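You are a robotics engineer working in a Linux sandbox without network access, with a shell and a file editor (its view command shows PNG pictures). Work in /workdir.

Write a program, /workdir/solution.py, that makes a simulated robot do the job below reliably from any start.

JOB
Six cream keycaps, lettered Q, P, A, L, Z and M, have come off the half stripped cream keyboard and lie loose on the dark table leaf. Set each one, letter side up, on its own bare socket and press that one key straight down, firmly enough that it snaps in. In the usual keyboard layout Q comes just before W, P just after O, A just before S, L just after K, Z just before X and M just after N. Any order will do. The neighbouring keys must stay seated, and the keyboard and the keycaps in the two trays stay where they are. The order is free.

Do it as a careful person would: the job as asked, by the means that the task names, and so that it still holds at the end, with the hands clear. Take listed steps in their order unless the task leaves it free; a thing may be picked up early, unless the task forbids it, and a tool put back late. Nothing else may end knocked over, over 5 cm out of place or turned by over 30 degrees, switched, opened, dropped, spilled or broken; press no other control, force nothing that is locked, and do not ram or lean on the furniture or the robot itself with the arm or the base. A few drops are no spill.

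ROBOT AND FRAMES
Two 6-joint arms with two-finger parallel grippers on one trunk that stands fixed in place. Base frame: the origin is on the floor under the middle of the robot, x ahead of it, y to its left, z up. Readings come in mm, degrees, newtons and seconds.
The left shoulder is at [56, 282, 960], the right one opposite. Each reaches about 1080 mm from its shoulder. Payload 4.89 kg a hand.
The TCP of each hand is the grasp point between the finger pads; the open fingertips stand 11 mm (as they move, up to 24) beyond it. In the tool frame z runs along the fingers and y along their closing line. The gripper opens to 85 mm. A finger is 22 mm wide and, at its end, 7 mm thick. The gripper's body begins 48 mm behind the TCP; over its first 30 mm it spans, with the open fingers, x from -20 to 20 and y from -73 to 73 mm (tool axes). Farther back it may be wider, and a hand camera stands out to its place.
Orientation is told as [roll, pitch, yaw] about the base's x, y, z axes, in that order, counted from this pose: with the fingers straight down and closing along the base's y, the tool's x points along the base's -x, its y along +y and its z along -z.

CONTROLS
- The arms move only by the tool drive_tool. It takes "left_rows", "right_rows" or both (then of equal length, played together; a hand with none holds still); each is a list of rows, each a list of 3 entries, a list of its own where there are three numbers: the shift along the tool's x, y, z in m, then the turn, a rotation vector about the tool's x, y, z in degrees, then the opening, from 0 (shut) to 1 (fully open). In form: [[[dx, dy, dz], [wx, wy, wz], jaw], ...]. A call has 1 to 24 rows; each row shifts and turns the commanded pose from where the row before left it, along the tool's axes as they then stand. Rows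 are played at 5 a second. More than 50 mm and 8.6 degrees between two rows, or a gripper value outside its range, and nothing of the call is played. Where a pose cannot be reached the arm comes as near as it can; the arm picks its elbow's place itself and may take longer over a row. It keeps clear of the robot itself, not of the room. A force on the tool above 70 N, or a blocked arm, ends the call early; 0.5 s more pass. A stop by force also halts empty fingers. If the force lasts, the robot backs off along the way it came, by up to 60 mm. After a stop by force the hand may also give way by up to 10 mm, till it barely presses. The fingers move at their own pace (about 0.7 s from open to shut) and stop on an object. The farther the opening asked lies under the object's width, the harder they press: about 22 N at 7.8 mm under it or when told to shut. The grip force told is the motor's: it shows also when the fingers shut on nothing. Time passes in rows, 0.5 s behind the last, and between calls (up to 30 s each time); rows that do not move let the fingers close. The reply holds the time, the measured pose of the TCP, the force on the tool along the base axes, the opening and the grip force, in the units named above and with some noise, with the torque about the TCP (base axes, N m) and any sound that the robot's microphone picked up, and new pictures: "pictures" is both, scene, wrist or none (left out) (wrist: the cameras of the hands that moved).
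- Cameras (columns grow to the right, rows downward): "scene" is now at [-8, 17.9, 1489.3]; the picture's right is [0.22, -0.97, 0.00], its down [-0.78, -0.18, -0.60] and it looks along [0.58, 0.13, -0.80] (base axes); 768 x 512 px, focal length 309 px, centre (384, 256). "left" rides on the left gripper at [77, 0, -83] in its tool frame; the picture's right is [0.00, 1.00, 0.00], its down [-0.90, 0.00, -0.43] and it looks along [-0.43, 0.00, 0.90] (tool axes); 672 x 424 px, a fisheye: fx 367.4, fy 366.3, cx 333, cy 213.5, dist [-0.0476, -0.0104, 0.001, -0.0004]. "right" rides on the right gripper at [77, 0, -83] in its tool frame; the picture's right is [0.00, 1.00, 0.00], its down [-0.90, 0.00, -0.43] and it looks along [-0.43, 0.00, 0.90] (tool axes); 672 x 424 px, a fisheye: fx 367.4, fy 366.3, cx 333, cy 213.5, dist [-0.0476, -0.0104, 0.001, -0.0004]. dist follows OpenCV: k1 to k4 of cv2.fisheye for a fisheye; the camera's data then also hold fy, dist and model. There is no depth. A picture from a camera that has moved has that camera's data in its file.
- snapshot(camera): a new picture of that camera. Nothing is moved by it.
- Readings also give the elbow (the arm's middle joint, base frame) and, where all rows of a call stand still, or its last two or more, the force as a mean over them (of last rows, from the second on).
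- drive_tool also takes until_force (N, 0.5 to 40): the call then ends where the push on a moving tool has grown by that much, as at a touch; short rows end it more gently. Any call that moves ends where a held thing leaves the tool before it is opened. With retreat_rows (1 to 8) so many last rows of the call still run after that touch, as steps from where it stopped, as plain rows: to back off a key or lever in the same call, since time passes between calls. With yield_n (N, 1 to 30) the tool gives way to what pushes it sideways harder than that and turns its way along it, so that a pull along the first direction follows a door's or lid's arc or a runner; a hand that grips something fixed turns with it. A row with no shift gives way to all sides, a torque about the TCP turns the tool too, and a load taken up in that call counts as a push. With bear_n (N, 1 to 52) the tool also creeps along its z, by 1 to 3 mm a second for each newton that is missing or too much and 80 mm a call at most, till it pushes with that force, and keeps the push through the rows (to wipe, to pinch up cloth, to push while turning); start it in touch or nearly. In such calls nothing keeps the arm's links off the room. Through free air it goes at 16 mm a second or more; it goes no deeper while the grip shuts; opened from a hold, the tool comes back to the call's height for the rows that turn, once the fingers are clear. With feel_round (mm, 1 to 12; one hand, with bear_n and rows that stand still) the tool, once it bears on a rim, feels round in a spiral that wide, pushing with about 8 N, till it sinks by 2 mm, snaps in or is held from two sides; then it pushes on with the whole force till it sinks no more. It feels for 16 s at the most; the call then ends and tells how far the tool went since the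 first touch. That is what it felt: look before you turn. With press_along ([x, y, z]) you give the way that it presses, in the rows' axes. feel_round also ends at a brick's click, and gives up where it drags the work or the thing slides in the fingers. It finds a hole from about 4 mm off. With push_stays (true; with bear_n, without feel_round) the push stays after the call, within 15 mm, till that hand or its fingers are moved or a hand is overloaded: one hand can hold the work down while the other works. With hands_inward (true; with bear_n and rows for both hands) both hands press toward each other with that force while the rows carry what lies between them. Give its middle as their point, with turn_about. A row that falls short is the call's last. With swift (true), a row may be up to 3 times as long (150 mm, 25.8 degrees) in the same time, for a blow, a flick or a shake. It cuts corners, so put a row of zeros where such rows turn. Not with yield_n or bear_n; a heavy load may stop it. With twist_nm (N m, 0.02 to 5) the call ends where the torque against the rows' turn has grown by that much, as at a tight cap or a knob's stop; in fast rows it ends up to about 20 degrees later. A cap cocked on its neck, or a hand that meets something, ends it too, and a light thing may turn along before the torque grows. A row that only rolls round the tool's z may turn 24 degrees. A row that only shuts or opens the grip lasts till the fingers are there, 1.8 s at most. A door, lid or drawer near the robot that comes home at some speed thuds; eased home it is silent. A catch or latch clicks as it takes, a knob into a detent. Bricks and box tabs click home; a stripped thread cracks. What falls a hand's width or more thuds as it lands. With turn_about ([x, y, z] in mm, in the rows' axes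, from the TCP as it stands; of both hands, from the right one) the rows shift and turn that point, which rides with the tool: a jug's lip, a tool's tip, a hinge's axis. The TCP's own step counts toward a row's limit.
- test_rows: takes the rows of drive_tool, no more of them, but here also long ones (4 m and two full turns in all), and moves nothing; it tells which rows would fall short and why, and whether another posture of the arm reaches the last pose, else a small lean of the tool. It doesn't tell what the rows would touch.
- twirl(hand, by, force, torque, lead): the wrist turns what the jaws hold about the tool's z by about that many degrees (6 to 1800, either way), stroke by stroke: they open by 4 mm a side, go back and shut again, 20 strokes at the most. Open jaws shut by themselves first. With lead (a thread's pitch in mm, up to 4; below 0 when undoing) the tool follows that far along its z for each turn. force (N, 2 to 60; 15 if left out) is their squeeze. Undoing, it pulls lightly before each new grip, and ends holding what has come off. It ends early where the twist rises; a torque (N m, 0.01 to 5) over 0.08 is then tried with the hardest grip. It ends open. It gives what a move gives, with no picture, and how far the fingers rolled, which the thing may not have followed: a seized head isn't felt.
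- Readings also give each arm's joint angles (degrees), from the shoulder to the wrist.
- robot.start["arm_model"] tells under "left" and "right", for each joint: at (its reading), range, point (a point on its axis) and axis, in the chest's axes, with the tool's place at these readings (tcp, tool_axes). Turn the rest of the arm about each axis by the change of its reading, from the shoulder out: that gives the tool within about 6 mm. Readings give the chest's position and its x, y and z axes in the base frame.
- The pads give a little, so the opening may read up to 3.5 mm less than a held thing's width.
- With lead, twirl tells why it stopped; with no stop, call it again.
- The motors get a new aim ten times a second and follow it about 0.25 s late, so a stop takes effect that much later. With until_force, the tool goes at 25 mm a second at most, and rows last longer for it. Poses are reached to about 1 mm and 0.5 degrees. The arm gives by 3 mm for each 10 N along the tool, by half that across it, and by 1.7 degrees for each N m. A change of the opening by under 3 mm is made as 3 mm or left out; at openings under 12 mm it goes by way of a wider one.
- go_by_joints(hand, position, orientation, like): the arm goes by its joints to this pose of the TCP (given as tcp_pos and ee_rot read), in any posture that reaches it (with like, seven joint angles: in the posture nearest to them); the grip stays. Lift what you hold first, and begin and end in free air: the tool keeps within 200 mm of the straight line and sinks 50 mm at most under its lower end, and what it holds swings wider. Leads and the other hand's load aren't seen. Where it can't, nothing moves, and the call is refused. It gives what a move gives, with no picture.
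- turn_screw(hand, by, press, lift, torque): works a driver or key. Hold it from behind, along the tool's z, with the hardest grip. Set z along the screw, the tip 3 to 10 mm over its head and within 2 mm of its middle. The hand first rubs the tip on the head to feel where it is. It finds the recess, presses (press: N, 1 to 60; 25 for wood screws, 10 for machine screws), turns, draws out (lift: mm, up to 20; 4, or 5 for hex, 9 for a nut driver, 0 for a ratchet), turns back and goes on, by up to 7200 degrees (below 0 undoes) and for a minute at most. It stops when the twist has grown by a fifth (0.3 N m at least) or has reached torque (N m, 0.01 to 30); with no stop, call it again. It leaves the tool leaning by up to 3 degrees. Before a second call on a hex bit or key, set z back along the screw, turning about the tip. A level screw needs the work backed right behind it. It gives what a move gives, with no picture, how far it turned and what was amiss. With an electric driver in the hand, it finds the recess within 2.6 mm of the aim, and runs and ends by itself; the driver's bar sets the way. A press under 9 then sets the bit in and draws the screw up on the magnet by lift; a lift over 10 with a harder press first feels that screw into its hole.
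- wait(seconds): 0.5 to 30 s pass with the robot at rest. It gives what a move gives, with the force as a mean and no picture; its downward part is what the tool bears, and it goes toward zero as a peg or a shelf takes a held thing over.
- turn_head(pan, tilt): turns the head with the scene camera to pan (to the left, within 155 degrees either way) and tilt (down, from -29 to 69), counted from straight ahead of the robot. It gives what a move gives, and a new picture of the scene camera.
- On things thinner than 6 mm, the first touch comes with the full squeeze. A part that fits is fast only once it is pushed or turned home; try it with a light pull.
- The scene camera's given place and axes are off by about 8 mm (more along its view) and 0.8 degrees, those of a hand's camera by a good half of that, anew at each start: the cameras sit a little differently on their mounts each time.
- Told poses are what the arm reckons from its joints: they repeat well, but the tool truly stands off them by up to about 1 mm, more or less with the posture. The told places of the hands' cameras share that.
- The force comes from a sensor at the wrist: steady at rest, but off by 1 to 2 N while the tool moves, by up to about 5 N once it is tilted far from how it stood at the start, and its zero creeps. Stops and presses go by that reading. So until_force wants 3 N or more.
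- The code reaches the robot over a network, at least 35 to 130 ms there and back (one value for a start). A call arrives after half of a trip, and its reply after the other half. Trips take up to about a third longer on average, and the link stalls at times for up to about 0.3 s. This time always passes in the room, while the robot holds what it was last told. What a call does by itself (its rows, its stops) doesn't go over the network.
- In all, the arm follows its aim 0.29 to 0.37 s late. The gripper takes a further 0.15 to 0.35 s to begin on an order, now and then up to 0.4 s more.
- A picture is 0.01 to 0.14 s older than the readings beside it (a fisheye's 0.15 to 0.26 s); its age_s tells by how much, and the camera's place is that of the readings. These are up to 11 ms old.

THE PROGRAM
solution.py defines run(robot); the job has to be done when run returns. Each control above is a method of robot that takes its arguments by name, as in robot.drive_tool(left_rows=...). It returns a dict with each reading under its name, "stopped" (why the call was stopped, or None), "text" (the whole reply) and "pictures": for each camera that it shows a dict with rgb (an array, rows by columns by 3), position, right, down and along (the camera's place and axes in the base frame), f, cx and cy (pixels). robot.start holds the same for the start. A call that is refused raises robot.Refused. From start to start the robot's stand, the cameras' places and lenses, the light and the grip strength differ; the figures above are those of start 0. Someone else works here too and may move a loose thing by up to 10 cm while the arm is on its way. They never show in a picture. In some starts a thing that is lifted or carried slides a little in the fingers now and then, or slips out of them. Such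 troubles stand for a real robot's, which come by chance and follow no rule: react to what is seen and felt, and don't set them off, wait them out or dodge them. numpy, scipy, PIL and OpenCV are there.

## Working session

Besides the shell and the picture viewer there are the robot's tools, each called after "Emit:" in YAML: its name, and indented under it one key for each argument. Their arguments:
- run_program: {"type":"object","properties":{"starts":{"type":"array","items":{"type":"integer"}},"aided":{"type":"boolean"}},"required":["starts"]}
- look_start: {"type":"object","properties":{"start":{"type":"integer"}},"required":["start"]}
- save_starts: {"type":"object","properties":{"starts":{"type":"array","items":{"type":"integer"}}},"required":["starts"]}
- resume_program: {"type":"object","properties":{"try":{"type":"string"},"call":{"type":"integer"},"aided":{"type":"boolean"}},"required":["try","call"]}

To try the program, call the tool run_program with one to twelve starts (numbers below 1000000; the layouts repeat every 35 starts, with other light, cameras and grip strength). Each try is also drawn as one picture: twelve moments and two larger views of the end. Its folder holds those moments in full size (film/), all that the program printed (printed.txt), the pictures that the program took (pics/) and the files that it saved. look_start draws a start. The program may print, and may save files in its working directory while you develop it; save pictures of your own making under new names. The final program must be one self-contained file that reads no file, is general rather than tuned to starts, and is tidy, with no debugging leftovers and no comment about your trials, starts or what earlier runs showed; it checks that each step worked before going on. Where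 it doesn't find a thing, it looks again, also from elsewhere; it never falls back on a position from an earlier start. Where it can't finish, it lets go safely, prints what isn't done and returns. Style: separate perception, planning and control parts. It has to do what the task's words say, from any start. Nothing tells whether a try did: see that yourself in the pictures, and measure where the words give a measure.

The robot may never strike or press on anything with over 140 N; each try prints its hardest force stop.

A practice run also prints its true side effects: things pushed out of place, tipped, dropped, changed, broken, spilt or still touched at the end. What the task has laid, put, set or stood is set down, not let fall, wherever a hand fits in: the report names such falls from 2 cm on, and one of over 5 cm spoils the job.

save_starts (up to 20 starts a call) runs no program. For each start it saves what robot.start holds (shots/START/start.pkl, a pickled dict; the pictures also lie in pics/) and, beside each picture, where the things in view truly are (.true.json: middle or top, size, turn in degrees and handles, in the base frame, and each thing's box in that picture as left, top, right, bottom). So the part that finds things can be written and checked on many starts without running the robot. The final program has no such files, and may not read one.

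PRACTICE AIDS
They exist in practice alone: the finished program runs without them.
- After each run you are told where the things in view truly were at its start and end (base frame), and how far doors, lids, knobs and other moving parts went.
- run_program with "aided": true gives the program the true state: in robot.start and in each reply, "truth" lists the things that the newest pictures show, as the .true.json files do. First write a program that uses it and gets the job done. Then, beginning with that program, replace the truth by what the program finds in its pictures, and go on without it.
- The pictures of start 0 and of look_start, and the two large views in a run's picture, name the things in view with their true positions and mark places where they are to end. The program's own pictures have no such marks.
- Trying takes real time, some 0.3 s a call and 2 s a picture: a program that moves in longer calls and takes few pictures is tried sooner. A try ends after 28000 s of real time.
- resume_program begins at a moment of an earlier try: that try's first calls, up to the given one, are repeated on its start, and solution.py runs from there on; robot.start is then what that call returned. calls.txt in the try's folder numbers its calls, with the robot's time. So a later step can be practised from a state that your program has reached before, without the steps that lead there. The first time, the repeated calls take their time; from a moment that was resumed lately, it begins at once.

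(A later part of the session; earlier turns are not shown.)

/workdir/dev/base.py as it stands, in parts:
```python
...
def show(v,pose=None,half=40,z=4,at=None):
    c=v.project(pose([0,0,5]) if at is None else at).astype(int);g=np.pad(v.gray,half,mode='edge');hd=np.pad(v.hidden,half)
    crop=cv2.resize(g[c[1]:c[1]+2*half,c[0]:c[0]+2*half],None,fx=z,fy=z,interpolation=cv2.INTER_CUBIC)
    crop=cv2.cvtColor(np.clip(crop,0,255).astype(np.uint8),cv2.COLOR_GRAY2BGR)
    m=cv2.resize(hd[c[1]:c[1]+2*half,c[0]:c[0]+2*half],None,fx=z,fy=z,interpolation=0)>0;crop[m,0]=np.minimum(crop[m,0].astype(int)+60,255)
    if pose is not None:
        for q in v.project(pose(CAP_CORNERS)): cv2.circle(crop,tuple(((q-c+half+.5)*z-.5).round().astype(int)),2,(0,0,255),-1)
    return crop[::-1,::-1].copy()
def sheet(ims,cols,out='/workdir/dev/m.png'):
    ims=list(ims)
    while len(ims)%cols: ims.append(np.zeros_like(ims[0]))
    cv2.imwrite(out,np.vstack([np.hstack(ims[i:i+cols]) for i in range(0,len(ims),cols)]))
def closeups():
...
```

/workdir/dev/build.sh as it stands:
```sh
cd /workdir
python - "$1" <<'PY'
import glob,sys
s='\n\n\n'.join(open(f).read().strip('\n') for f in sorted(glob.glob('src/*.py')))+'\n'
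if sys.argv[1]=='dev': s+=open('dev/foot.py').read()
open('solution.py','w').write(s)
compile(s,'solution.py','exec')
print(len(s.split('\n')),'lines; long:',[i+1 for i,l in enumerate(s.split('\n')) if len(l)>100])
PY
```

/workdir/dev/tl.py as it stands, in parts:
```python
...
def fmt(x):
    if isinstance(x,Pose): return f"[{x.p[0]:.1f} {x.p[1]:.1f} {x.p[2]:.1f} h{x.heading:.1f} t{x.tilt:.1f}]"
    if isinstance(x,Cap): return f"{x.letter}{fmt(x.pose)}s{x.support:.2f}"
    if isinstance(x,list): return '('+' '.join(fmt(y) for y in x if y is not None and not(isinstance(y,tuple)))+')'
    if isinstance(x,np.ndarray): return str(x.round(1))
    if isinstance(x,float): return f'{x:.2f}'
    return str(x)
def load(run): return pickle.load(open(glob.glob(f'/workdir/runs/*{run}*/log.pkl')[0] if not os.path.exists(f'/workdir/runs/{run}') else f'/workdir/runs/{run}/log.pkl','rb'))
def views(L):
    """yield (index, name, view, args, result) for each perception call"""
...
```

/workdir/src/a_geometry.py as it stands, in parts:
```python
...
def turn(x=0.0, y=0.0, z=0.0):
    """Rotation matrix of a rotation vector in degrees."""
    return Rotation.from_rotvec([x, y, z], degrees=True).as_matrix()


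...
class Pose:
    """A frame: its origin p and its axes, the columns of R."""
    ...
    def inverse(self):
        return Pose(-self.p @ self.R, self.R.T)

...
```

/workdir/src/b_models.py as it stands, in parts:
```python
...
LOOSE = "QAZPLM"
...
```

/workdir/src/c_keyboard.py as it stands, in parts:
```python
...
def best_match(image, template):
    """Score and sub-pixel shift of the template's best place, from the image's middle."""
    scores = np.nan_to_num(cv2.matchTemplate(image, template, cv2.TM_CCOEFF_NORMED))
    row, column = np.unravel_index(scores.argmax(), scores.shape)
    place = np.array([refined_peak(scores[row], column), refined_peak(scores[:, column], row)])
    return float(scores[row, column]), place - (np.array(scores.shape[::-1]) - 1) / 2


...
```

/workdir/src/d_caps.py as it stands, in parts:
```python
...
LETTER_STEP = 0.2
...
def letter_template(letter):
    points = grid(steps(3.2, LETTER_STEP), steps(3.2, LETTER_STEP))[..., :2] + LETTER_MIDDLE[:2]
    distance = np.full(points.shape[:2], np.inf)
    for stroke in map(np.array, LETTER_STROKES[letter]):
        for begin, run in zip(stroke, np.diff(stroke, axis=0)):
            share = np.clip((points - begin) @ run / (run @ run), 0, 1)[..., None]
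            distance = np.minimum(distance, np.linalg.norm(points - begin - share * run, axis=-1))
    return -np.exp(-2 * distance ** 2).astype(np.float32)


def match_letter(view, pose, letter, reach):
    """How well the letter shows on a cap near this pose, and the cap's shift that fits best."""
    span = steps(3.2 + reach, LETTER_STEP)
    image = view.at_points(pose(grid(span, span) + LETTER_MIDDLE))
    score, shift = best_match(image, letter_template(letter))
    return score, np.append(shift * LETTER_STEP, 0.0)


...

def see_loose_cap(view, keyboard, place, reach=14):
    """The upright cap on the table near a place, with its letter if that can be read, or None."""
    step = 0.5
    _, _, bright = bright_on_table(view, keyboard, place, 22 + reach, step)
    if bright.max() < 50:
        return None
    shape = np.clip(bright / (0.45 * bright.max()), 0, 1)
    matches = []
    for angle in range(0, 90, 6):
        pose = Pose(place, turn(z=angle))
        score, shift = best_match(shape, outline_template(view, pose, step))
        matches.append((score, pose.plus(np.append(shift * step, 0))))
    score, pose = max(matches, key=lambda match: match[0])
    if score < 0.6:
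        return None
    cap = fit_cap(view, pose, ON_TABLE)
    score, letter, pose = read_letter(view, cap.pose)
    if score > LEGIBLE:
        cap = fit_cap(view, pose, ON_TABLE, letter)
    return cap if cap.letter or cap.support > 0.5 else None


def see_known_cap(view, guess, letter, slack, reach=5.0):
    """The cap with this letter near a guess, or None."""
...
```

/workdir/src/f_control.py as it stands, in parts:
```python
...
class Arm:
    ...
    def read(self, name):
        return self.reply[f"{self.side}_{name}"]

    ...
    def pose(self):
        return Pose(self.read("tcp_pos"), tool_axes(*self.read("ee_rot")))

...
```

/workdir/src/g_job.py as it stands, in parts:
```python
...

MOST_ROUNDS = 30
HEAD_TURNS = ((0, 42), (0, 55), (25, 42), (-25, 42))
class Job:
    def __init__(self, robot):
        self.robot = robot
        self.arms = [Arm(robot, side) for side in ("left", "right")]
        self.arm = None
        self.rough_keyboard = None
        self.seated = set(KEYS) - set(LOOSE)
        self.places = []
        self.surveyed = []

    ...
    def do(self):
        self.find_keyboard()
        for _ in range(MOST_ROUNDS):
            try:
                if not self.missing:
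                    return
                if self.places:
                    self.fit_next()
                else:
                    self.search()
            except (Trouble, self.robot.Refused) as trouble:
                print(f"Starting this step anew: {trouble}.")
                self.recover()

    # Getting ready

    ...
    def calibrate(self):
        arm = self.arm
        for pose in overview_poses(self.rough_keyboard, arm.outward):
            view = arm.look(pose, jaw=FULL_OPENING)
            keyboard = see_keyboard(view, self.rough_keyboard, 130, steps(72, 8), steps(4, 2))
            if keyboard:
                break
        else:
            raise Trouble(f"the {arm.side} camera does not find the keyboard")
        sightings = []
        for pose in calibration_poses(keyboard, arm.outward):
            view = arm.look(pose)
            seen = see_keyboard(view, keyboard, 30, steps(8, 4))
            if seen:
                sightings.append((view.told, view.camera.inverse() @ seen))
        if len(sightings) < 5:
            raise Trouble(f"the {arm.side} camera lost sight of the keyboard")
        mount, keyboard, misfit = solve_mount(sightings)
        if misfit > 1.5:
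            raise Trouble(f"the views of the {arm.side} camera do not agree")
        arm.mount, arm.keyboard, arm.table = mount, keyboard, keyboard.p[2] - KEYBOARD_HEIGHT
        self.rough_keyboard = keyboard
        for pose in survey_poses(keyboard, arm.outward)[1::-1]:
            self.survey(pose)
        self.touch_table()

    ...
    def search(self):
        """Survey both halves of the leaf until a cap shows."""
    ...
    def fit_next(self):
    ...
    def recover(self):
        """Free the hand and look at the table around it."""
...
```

Emit:
run_program:
  starts: [0]

```text
start 0: the program ran to its end; ended at 90 s after 45 calls; force stops 0; side effects: none; picture: runs/010_start0/film.png
truly, at the start (base frame, mm): half stripped keyboard middle [843.0, 50.0, 790.0], turned -90.0 degrees; keycap middle [730.0, -180.0, 785.0], turned -90.0 degrees; keycap middle [730.0, 280.0, 785.0], turned -90.0 degrees; keycap middle [790.0, 350.0, 785.0], turned -90.0 degrees; keycap middle [790.0, -280.0, 785.0], turned -90.0 degrees; keycap middle [809.0, 118.0, 805.0], turned -90.0 degrees; keycap middle [809.0, 99.0, 805.0], turned -90.0 degrees; keycap middle [827.0, 127.0, 807.0], turned -90.0 degrees; keycap middle [850.0, 280.0, 785.0], turned -90.0 degrees; keycap middle [850.0, -180.0, 785.0], turned -90.0 degrees; keycap middle [827.0, 108.0, 807.0], turned -90.0 degrees; keycap middle [846.0, 132.0, 808.0], turned -90.0 degrees; keycap middle [827.0, 89.0, 807.0], turned -90.0 degrees; keycap middle [846.0, 113.0, 808.0], turned -90.0 degrees; keycap middle [827.0, 13.0, 807.0], turned -90.0 degrees; keycap middle [809.0, 42.0, 805.0], turned -90.0 degrees
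truly, at the end (base frame, mm): half stripped keyboard middle [843.0, 50.0, 790.0], turned -90.0 degrees; keycap middle [790.0, 350.0, 785.0], turned -90.0 degrees; keycap middle [790.0, -280.0, 785.0], turned -90.0 degrees; keycap middle [730.0, -180.0, 785.0], turned -90.0 degrees; keycap middle [850.0, 280.0, 785.0], turned -90.0 degrees; keycap middle [754.0, 152.0, 785.0], turned -52.0 degrees; keycap middle [850.0, -180.0, 785.0], turned -90.0 degrees; keycap middle [809.0, 118.0, 805.0], turned -90.0 degrees; keycap middle [827.0, 127.0, 807.0], turned -90.0 degrees; keycap middle [846.0, 132.0, 808.0], turned -90.0 degrees; keycap middle [809.0, 99.0, 805.0], turned -90.0 degrees; keycap middle [827.0, 108.0, 807.0], turned -90.0 degrees; keycap middle [846.0, 113.0, 808.0], turned -90.0 degrees; keycap middle [809.0, 80.0, 805.0], turned -90.0 degrees; keycap middle [827.0, 89.0, 807.0], turned -90.0 degrees
Starting this step anew: Q has slipped.
Starting this step anew: Q has slipped.
Starting this step anew: Q has slipped.
Giving up: the left arm was stopped: stopped in row 6 (left hand): the held thing left the tool; the commanded pose is now the measured one.
Not seated: Q, P, A, L, Z, M.
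```

```bash
cd /workdir && python dev/tl.py 010_start0 36 140 | cut -c1-190; cat > dev/sv.py <<'EOF'
"""sheet of cap views: python dev/sv.py RUN from to"""
exec(open('/workdir/dev/tl.py').read())
L=load(sys.argv[1]);lo,hi=int(sys.argv[2]),int(sys.argv[3]);ims=[]
for i,n,v,a,r in views(L):
    if lo<=i<=hi and 'cap' in n and n.startswith('see'):
        g=[x for x in a if isinstance(x,Pose)]
        at=np.array(a[1],float)+[0,0,5] if n=='see_loose_cap' else g[0]([0,0,5])
        im=show(v,r.pose if isinstance(r,Cap) else None,half=50,z=3,at=at)
        cv2.putText(im,f'{i} {n[4:]} '+(f'{r.letter} {r.support:.2f}' if isinstance(r,Cap) else str(r)),(3,14),0,.45,(0,255,255),1);ims.append(im)
sheet(ims,6)
EOF
python dev/sv.py 010_start0 36 140
```

```text
39 > fit_next ()
40 > inspect ([729.5 278.3 779.2])
41    c16 l [739.9, 278.9, 852.2] [-0.1, 0.0, 0.1] F [-0.2  0.  -0.1] o 30.3   P
42   = see_loose_cap Q[730.3 279.7 780.0 h-90.2 t0.0]s0.78
43   = inspect Q[730.3 279.7 780.0 h-90.2 t0.0]s0.78
44    test every row is in reach
45 > pick (Q[730.3 279.7 780.0 h-90.2 t0.0]s0.78 0)
46    c17 l [730.4, 279.7, 822.4] [-0.1, 0.0, 0.0] F [ 0.5 -0.3 -0.5] o 30.3   P
47   = see_known_cap Q[730.5 279.7 779.7 h-90.1 t0.1]s0.78
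48    c18 l [730.1, 279.7, 810.1] [-0.1, 0.0, 0.1] F [-0.5  0.1  0.8] o 30.3   
49    c19 l [730.0, 279.7, 810.2] [-0.1, 0.0, 0.1] F [-0.5  0.1  1.3] o 13.7   
50   = pick [-0.5 0.1 30.5 h-89.8 t179.8]
51 > set_on_socket (Q [-0.5 0.1 30.5 h-89.8 t179.8])
52    c20 l [842.4, 150.8, 850.5] [0.3, -4.9, 0.1] F [ 0.3  0.5 -0.4] o 13.7   P
53 > update_keyboard ()
54   = see_keyboard [827.8 49.4 801.8 h-90.0 t4.9]
56 > see_held (Q [-0.5 0.1 30.5 h-89.8 t179.8])
57   = see_known_cap None
58 ! see_held Q has slipped
59 ! set_on_socket Q has slipped
60 ! fit_next Q has slipped
61 > recover ()
62 > set_aside ([842.3 150.5 850.3])
63    c21 l [724.0, 154.8, 816.1] [0.2, 0.1, 0.1] F [-0.2 -0.1 -0.7] o 13.7   
64    c22 l [724.1, 154.1, 810.4] [0.2, 0.2, 0.1] F [-0.2 -0.5  0.3] o 13.7 stopped in row 11 (left hand): the force on the tool changed by as much as was asked; the commanded pose now lies 
65    c23 l [724.1, 154.1, 810.4] [0.2, 0.2, 0.1] F [-0.2 -0.2 -0.2] o 29.6   
66    c24 l [724.3, 154.3, 851.3] [0.2, 0.1, 0.1] F [-1.   0.   0.2] o 29.6   
68 > survey ([724.1 154.2 980.0 h180.0 t180.0])
69    c25 l [723.4, 155.1, 980.0] [-0.3, -0.3, 0.1] F [-0.6  0.   0.3] o 84.7   P
70   = spot_caps ([723.8 153.2 780. ] [851.4 276.9 780. ])
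73 > fit_next ()
74 > inspect ([723.8 153.2 780. ])
75    c26 l [733.5, 153.6, 852.3] [-0.2, 0.0, -0.4] F [ 0.4 -0.4 -0.6] o 30.0   P
76   = see_loose_cap Q[724.1 154.2 780.0 h-89.1 t0.0]s0.78
77   = inspect Q[724.1 154.2 780.0 h-89.1 t0.0]s0.78
78    test every row is in reach
79 > pick (Q[724.1 154.2 780.0 h-89.1 t0.0]s0.78 0)
80    c27 l [724.4, 153.9, 822.3] [-0.2, 0.0, 0.6] F [-0.  -0.2 -0.3] o 30.0   P
81   = see_known_cap Q[724.3 154.2 779.8 h-90.0 t0.0]s0.83
82    c28 l [724.3, 154.0, 810.2] [-0.2, 0.0, 0.1] F [-0.   0.  -0.3] o 30.0   
83    c29 l [724.3, 154.0, 810.2] [-0.2, 0.0, 0.1] F [-0.   0.  -0.2] o 14.1   
84   = pick [0.0 0.3 30.4 h-89.9 t179.8]
85 > set_on_socket (Q [0.0 0.3 30.4 h-89.9 t179.8])
86    c30 l [843.1, 150.3, 850.7] [-0.2, -4.9, 0.1] F [-0.2  0.   0. ] o 14.1   P
87 > update_keyboard ()
88   = see_keyboard [827.8 49.4 801.8 h-90.0 t4.9]
90 > see_held (Q [0.0 0.3 30.4 h-89.9 t179.8])
91   = see_known_cap None
92 ! see_held Q has slipped
93 ! set_on_socket Q has slipped
94 ! fit_next Q has slipped
95 > recover ()
96 > set_aside ([842.8 150.1 850.5])
97    c31 l [723.6, 154.3, 816.0] [0.0, -0.2, 0.1] F [ 0.3 -0.1 -0.2] o 14.1   
98    c32 l [723.7, 154.1, 810.3] [0.0, -0.1, 0.1] F [-0.5 -0.6  0.5] o 14.1 stopped in row 10 (left hand): the force on the tool changed by as much as was asked; the commanded pose now lies
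99    c33 l [723.7, 154.1, 810.3] [0.0, -0.1, 0.1] F [-0.4 -0.5 -0. ] o 29.6   
100    c34 l [723.9, 154.2, 851.7] [0.0, -0.1, 0.1] F [-0.5 -0.   0.5] o 29.6   
102 > survey ([723.8 154.1 980.0 h180.0 t180.0])
103    c35 l [723.9, 154.1, 980.0] [-0.1, 0.2, 0.1] F [-0.4  0.   0.8] o 85.1   P
104   = spot_caps ([722.5 153.2 780. ] [851.1 276.8 780. ])
107 > fit_next ()
108 > inspect ([722.5 153.2 780. ])
109    c36 l [732.3, 153.8, 852.2] [0.0, 0.0, 0.1] F [ 0.3 -0.2 -0.5] o 29.6   P
110   = see_loose_cap Q[722.6 154.1 779.9 h-89.5 t0.0]s0.78
111   = inspect Q[722.6 154.1 779.9 h-89.5 t0.0]s0.78
112    test every row is in reach
113 > pick (Q[722.6 154.1 779.9 h-89.5 t0.0]s0.78 0)
114    c37 l [722.6, 153.9, 822.1] [0.0, 0.0, 0.1] F [ 0.1 -0.1  0. ] o 29.6   P
115   = see_known_cap Q[723.4 154.4 779.8 h-89.9 t0.0]s0.77
116    c38 l [723.6, 154.4, 810.1] [0.0, 0.0, 0.1] F [-0.3 -0.4  0. ] o 29.6   
117    c39 l [723.6, 154.3, 810.2] [0.0, 0.0, 0.1] F [-0.5 -0.1  0.4] o 14.1   
118   = pick [0.2 0.1 30.4 h-90.0 t180.0]
119 > set_on_socket (Q [0.2 0.1 30.4 h-90.0 t180.0])
120    c40 l [843.1, 150.3, 851.4] [0.0, -4.9, 0.0] F [-0.5  0.3 -0.2] o 14.1   P
121 > update_keyboard ()
122   = see_keyboard [827.9 49.6 801.5 h-90.0 t4.9]
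124 > see_held (Q [0.2 0.1 30.4 h-90.0 t180.0])
125   = see_known_cap None
126 ! see_held Q has slipped
127 ! set_on_socket Q has slipped
128 ! fit_next Q has slipped
129 > recover ()
130 > set_aside ([842.9 150.3 850.7])
131    c41 l [723.4, 154.7, 819.1] [-0.2, -0.5, 0.0] F [-1.2 -0.6 -0.3] o 0.0 stopped in row 6 (left hand): the held thing left the tool; the commanded pose is now the measured one  
132 ! set_aside the left arm was stopped: stopped in row 6 (left hand): the held thing left the tool; the commanded pose is now the measured one
133 ! recover the left arm was stopped: stopped in row 6 (left hand): the held thing left the tool; the commanded pose is now the measured one
134 ! do the left arm was stopped: stopped in row 6 (left hand): the held thing left the tool; the commanded pose is now the measured one
135 > finish ()
136    c42 l [600.0, 399.2, 1030.0] [-0.1, 0.0, 0.0] F [-0.7 -0.4 -0.8] o 0.0   
```

View /workdir/dev/m.png

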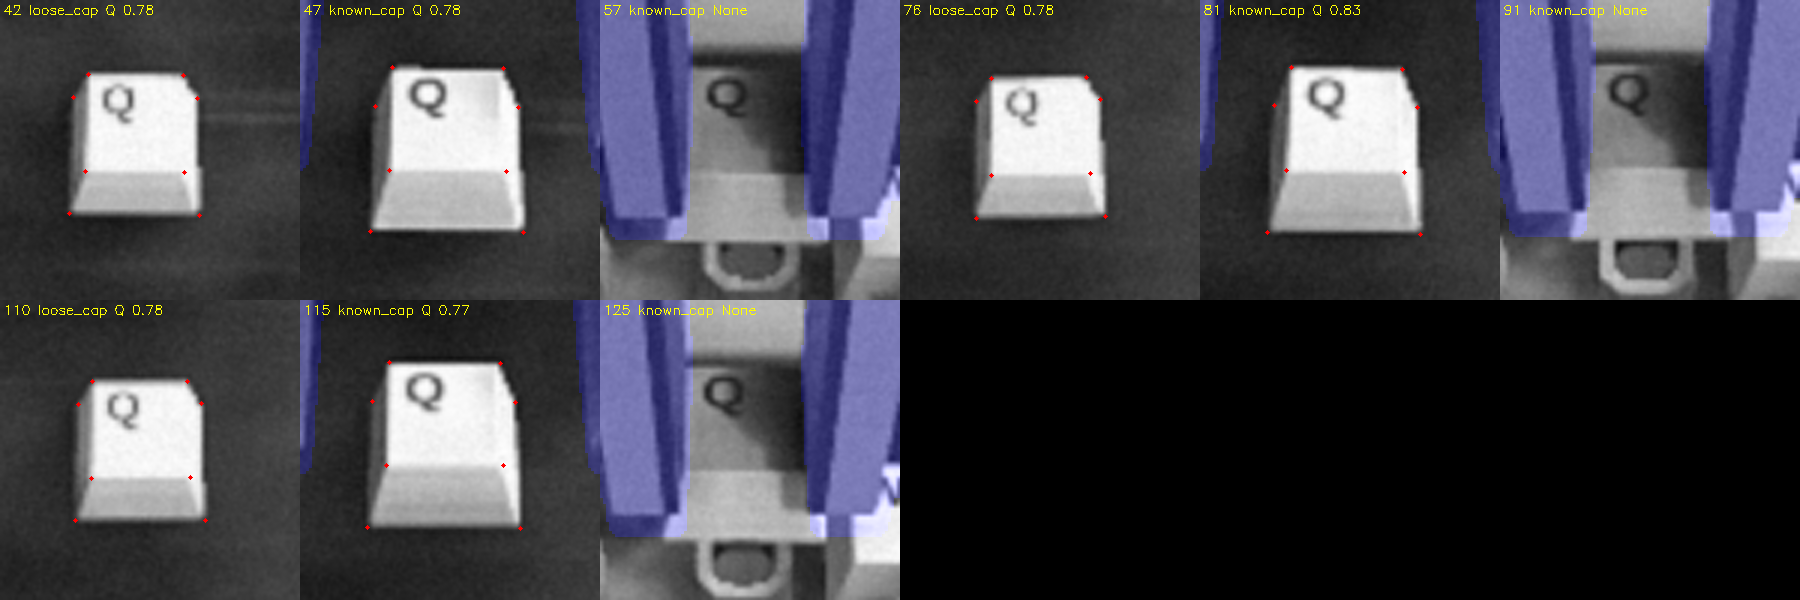

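```bash
cd /workdir && python - <<'EOF'
s=open('src/d_caps.py').read()
s=s.replace("    return -np.exp(-2 * distance ** 2).astype(np.float32)\n","""    return np.exp(-2 * distance ** 2).astype(np.float32)


def ink(image, step):
    \"\"\"How dark the image's thin strokes are against their ground, in light or shadow.\"\"\"
    size = 2 * int(1.4 / step) + 1
    disc = cv2.getStructuringElement(cv2.MORPH_ELLIPSE, (size, size))
    image = cv2.GaussianBlur(image, (0, 0), 0.15 / step)
    return 1 - image / np.maximum(cv2.morphologyEx(image, cv2.MORPH_CLOSE, disc), 20)
""")
s=s.replace("best_match(image, letter_template(letter))","best_match(ink(image, LETTER_STEP), letter_template(letter))")
open('src/d_caps.py','w').write(s)
s=open('src/g_job.py').read()
s=s.replace('''            try:
                if not self.missing:
                    return
                if self.places:
                    self.fit_next()
                else:
                    self.search()
            except (Trouble, self.robot.Refused) as trouble:
                print(f"Starting this step anew: {trouble}.")
                self.recover()
''','''            try:
                if self.upset:
                    self.recover()
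                if not self.missing:
                    return
                if self.places:
                    self.fit_next()
                else:
                    self.search()
            except (Trouble, self.robot.Refused) as trouble:
                print(f"Starting anew: {str(trouble).split(';')[0]}.")
                self.upset = True
''').replace("self.surveyed = []","self.upset = False").replace('''        arm = self.arm
        if arm is None or arm.keyboard is None:''','''        arm, self.upset = self.arm, False
        if arm is None or arm.keyboard is None:''').replace("MOST_ROUNDS = 30","MOST_ROUNDS = 20")
open('src/g_job.py','w').write(s)
EOF
cat > dev/t11.py <<'EOF'
exec(open('dev/tl.py').read())
a=[]
for s,h,L,k,v,g,kb,r in closeups():
    c=see_loose_cap(v,kb,g.p+[4,-3,0])
    sc=sorted([(round(match_letter(v,c.pose@Pose(R=turn(z=a)),l,1.4)[0],2),l) for a in (0,90,180,270) for l in LOOSE])[::-1]
    a.append((c.letter==L,sc[0][0],sc[1][0]))
a=np.array(a);print(a.min(0),a.max(0))
for i,n,v,a,r in views(load('010_start0')):
    if n=='see_known_cap':
        c=see_known_cap(v,*a);print(i,round(match_letter(v,a[0],a[1],5)[0],2),fmt(c),fmt(v.tool.inverse()@c.pose))
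EOF
python dev/t11.py; bash dev/build.sh dev
```

```text
[1.   0.84 0.49] [1.   0.98 0.74]
47 0.97 Q[730.5 279.7 779.7 h-90.1 t0.1]s0.77 [-0.1 0.1 42.7 h-89.9 t179.8]
57 0.88 Q[846.2 150.8 819.1 h-89.9 t5.8]s0.83 [-1.1 -0.2 31.6 h-89.9 t179.1]
81 0.95 Q[724.3 154.2 779.8 h-90.0 t0.0]s0.83 [0.1 0.5 42.5 h-89.4 t179.8]
91 0.88 Q[846.1 150.1 820.0 h-89.8 t3.3]s0.85 [-0.4 -0.1 30.8 h-90.1 t178.4]
115 0.95 Q[723.4 154.4 779.8 h-89.9 t0.0]s0.77 [-0.9 0.5 42.3 h-90.0 t180.0]
125 0.87 Q[845.9 150.4 820.8 h-89.9 t4.8]s0.67 [-0.2 0.1 30.8 h-90.1 t179.9]
1113 lines; long: [536, 779, 1107]
```

Emit:
run_program:
  starts: [0]

```text
start 0: the program ran to its end; ended at 318 s after 174 calls; force stops 0; side effects: none; picture: runs/011_start0/film.png
truly, at the start (base frame, mm): half stripped keyboard middle [843.0, 50.0, 790.0], turned -90.0 degrees; keycap middle [730.0, -180.0, 785.0], turned -90.0 degrees; keycap middle [730.0, 280.0, 785.0], turned -90.0 degrees; keycap middle [790.0, 350.0, 785.0], turned -90.0 degrees; keycap middle [790.0, -280.0, 785.0], turned -90.0 degrees; keycap middle [809.0, 118.0, 805.0], turned -90.0 degrees; keycap middle [809.0, 99.0, 805.0], turned -90.0 degrees; keycap middle [827.0, 127.0, 807.0], turned -90.0 degrees; keycap middle [850.0, 280.0, 785.0], turned -90.0 degrees; keycap middle [850.0, -180.0, 785.0], turned -90.0 degrees; keycap middle [827.0, 108.0, 807.0], turned -90.0 degrees; keycap middle [846.0, 132.0, 808.0], turned -90.0 degrees; keycap middle [827.0, 89.0, 807.0], turned -90.0 degrees; keycap middle [846.0, 113.0, 808.0], turned -90.0 degrees; keycap middle [827.0, 13.0, 807.0], turned -90.0 degrees; keycap middle [809.0, 42.0, 805.0], turned -90.0 degrees
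truly, at the end (base frame, mm): half stripped keyboard middle [843.0, 50.0, 790.0], turned -90.0 degrees; keycap middle [809.0, 137.0, 805.0], turned -90.0 degrees; keycap middle [828.0, 146.0, 807.0], turned -90.0 degrees; keycap middle [847.0, 150.0, 808.0], turned -90.0 degrees; keycap middle [809.0, 118.0, 805.0], turned -90.0 degrees; keycap middle [828.0, 127.0, 807.0], turned -90.0 degrees; keycap middle [847.0, 131.0, 808.0], turned -90.0 degrees; keycap middle [809.0, 99.0, 805.0], turned -90.0 degrees; keycap middle [828.0, 108.0, 807.0], turned -90.0 degrees; keycap middle [847.0, 112.0, 808.0], turned -90.0 degrees; keycap middle [809.0, 80.0, 805.0], turned -90.0 degrees; keycap middle [828.0, 89.0, 807.0], turned -90.0 degrees
Starting anew: a cap is not where it was seen.
Starting anew: a cap is not where it was seen.
Starting anew: a cap is not where it was seen.
Starting anew: a cap is not where it was seen.
Starting anew: M is not square on its socket.
Starting anew: a cap is not where it was seen.
Starting anew: a cap is not where it was seen.
Starting anew: a cap is not where it was seen.
Starting anew: a cap is not where it was seen.
Not seated: M.
```

```bash
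cd /workdir && python dev/tl.py 011_start0 | grep -v -E '^[0-9]+ +(c[0-9]|test|> (see_held|update|fit_next|survey|pick|recover))' | grep -v -E '= (inspect|see_keyboard|pick)|! fit' | cut -c1-130 | sed -n 18,130p; python dev/sv.py 011_start0 0 999
```

```text
69   = see_known_cap Q[845.5 151.1 820.6 h-89.7 t4.9]s0.88
70   = see_held [0.3 0.1 30.9 h-90.6 t179.9]
76   = see_known_cap Q[846.6 150.5 810.6 h-89.8 t3.8]s0.83
77   = see_held [0.1 -0.2 31.2 h-90.4 t178.9]
81 > press_home (Q)
83   = see_known_cap Q[847.8 150.4 804.0 h-90.3 t5.1]s0.95
96 > inspect ([741.4 506.5 779.1])
98   = see_loose_cap None
99 ! inspect a cap is not where it was seen
104   = spot_caps ([789.4 347.3 780.1])
108 > inspect ([789.4 347.3 780.1])
110   = see_loose_cap A[789.9 350.0 780.1 h-90.1 t0.0]s0.74
115   = see_known_cap A[790.3 350.0 779.9 h-90.3 t0.0]s0.77
119 > set_on_socket (A [-0.2 0.3 30.1 h-89.9 t179.9])
125   = see_known_cap A[827.5 145.1 818.0 h-90.2 t3.6]s0.96
126   = see_held [-1.1 0.2 30.9 h-89.8 t178.7]
132   = see_known_cap A[827.5 145.4 809.3 h-90.2 t3.7]s0.93
133   = see_held [-1.0 0.2 31.3 h-89.9 t178.8]
137 > press_home (A)
139   = see_known_cap A[827.9 145.9 802.6 h-89.2 t4.5]s0.81
153 > inspect ([851.4 278.6 779.1])
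155   = see_loose_cap L[849.8 280.0 780.0 h-90.2 t0.0]s0.86
160   = see_known_cap L[850.6 279.8 779.8 h-90.1 t0.1]s0.86
164 > set_on_socket (L [0.4 -0.5 31.0 h-90.0 t179.7])
170   = see_known_cap L[827.0 -5.7 817.7 h-90.2 t5.5]s0.67
171   = see_held [-0.1 -0.2 31.4 h-89.7 t179.4]
177   = see_known_cap L[828.4 -5.7 808.5 h-91.0 t3.3]s0.89
178   = see_held [-0.3 -0.1 31.8 h-88.9 t178.4]
182 > press_home (L)
184   = see_known_cap L[828.3 -6.5 802.8 h-89.4 t5.1]s0.81
198 > inspect ([912.5 386.9 780.1])
200   = see_loose_cap None
201 ! inspect a cap is not where it was seen
206   = spot_caps ()
210 > inspect ([912.5 443.8 780.1])
212   = see_loose_cap None
213 ! inspect a cap is not where it was seen
218   = spot_caps ()
221 > search ()
223 > calibrate ()
238   = solve_mount ([-5.9 -0.6 0.8 h-0.1 t0.3] [827.2 49.7 800.7 h-89.9 t4.9] 0.20)
241   = spot_caps ([ 729.7 -182.7  779.1] [ 851.6 -183.7  779.1])
245   = spot_caps ([ 729.  -181.2  779.1] [ 848.9 -181.2  779.1] [ 789.9 -281.4  779.1])
247 > touch_table ()
255 > inspect ([ 729.  -181.2  779.1])
257   = see_loose_cap Z[728.8 -180.9 779.6 h-90.3 t0.0]s0.82
262   = see_known_cap Z[729.6 -180.4 779.5 h-91.1 t0.1]s0.87
266 > set_aside ([0.1 0.3 31.0 h-90.0 t179.6] [805.2   0.  834. ])
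275 > inspect ([723.2   4.5 779.8])
277   = see_loose_cap Z[723.1 3.6 780.1 h-89.6 t0.0]s0.82
282   = see_known_cap Z[723.3 4.0 780.0 h-90.3 t0.0]s0.73
286 > set_on_socket (Z [-0.6 0.5 30.1 h-90.2 t179.9])
292   = see_known_cap Z[808.3 137.6 815.8 h-89.7 t3.1]s0.94
293   = see_held [-0.9 0.1 31.1 h-90.5 t178.1]
299   = see_known_cap Z[808.7 136.6 806.5 h-89.5 t3.3]s0.86
300   = see_held [-1.3 0.1 31.7 h-90.6 t178.3]
304 > press_home (Z)
306   = see_known_cap Z[809.8 137.4 801.2 h-90.2 t5.3]s0.95
319 > inspect ([ 789.9 -281.4  779.1])
321   = see_loose_cap P[788.9 -280.5 779.7 h-91.2 t0.0]s0.83
326   = see_known_cap P[789.1 -280.4 779.6 h-90.1 t0.0]s0.82
330 > set_on_socket (P [0.4 0.2 30.2 h-89.9 t179.8])
336   = see_known_cap P[846.8 -21.2 818.3 h-89.9 t5.0]s0.97
337   = see_held [-1.3 -0.4 31.7 h-90.2 t179.8]
343   = see_known_cap P[845.9 -21.4 809.4 h-89.8 t5.2]s0.94
344   = see_held [-1.3 -0.3 32.1 h-90.3 t179.6]
348 > press_home (P)
350   = see_known_cap P[846.9 -20.7 803.3 h-90.4 t5.1]s0.81
363 > inspect ([ 848.9 -181.2  779.1])
365   = see_loose_cap M[848.6 -180.5 779.7 h-90.6 t0.0]s0.83
370   = see_known_cap M[849.0 -180.5 779.7 h-89.9 t0.1]s0.84
374 > set_on_socket (M [0.3 0.0 30.8 h-89.9 t179.7])
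380   = see_known_cap M[808.6 22.5 813.9 h-90.2 t4.7]s0.67
381   = see_held [-1.6 -0.6 32.6 h-89.7 t179.5]
387   = see_known_cap M[809.0 22.6 805.5 h-90.5 t4.7]s0.83
388   = see_held [-1.9 -0.3 33.2 h-89.4 t179.5]
392 > press_home (M)
394   = see_known_cap M[806.1 22.4 800.5 h-89.6 t4.4]s0.95
395 ! press_home M is not square on its socket
401   = spot_caps ()
404 > search ()
407   = spot_caps ()
412   = spot_caps ([741.7 506.2 780.1] [715.2 506.2 780.1])
416 > inspect ([715.2 506.2 780.1])
418   = see_loose_cap None
419 ! inspect a cap is not where it was seen
424   = spot_caps ()
428 > inspect ([741.7 506.2 780.1])
430   = see_loose_cap None
431 ! inspect a cap is not where it was seen
436   = spot_caps ()
439 > search ()
442   = spot_caps ([716.2 506.2 780.1])
446 > inspect ([716.2 506.2 780.1])
448   = see_loose_cap None
449 ! inspect a cap is not where it was seen
454   = spot_caps ()
457 > search ()
460   = spot_caps ()
465   = spot_caps ()
469   = spot_caps ()
474   = spot_caps ()
478   = spot_caps ([923.7 458.2 780.1] [923.7 340.3 780.1] [923.7 403.2 780.1])
482 > inspect ([923.7 458.2 780.1])
484   = see_loose_cap None
485 ! inspect a cap is not where it was seen
488 > finish ()
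```

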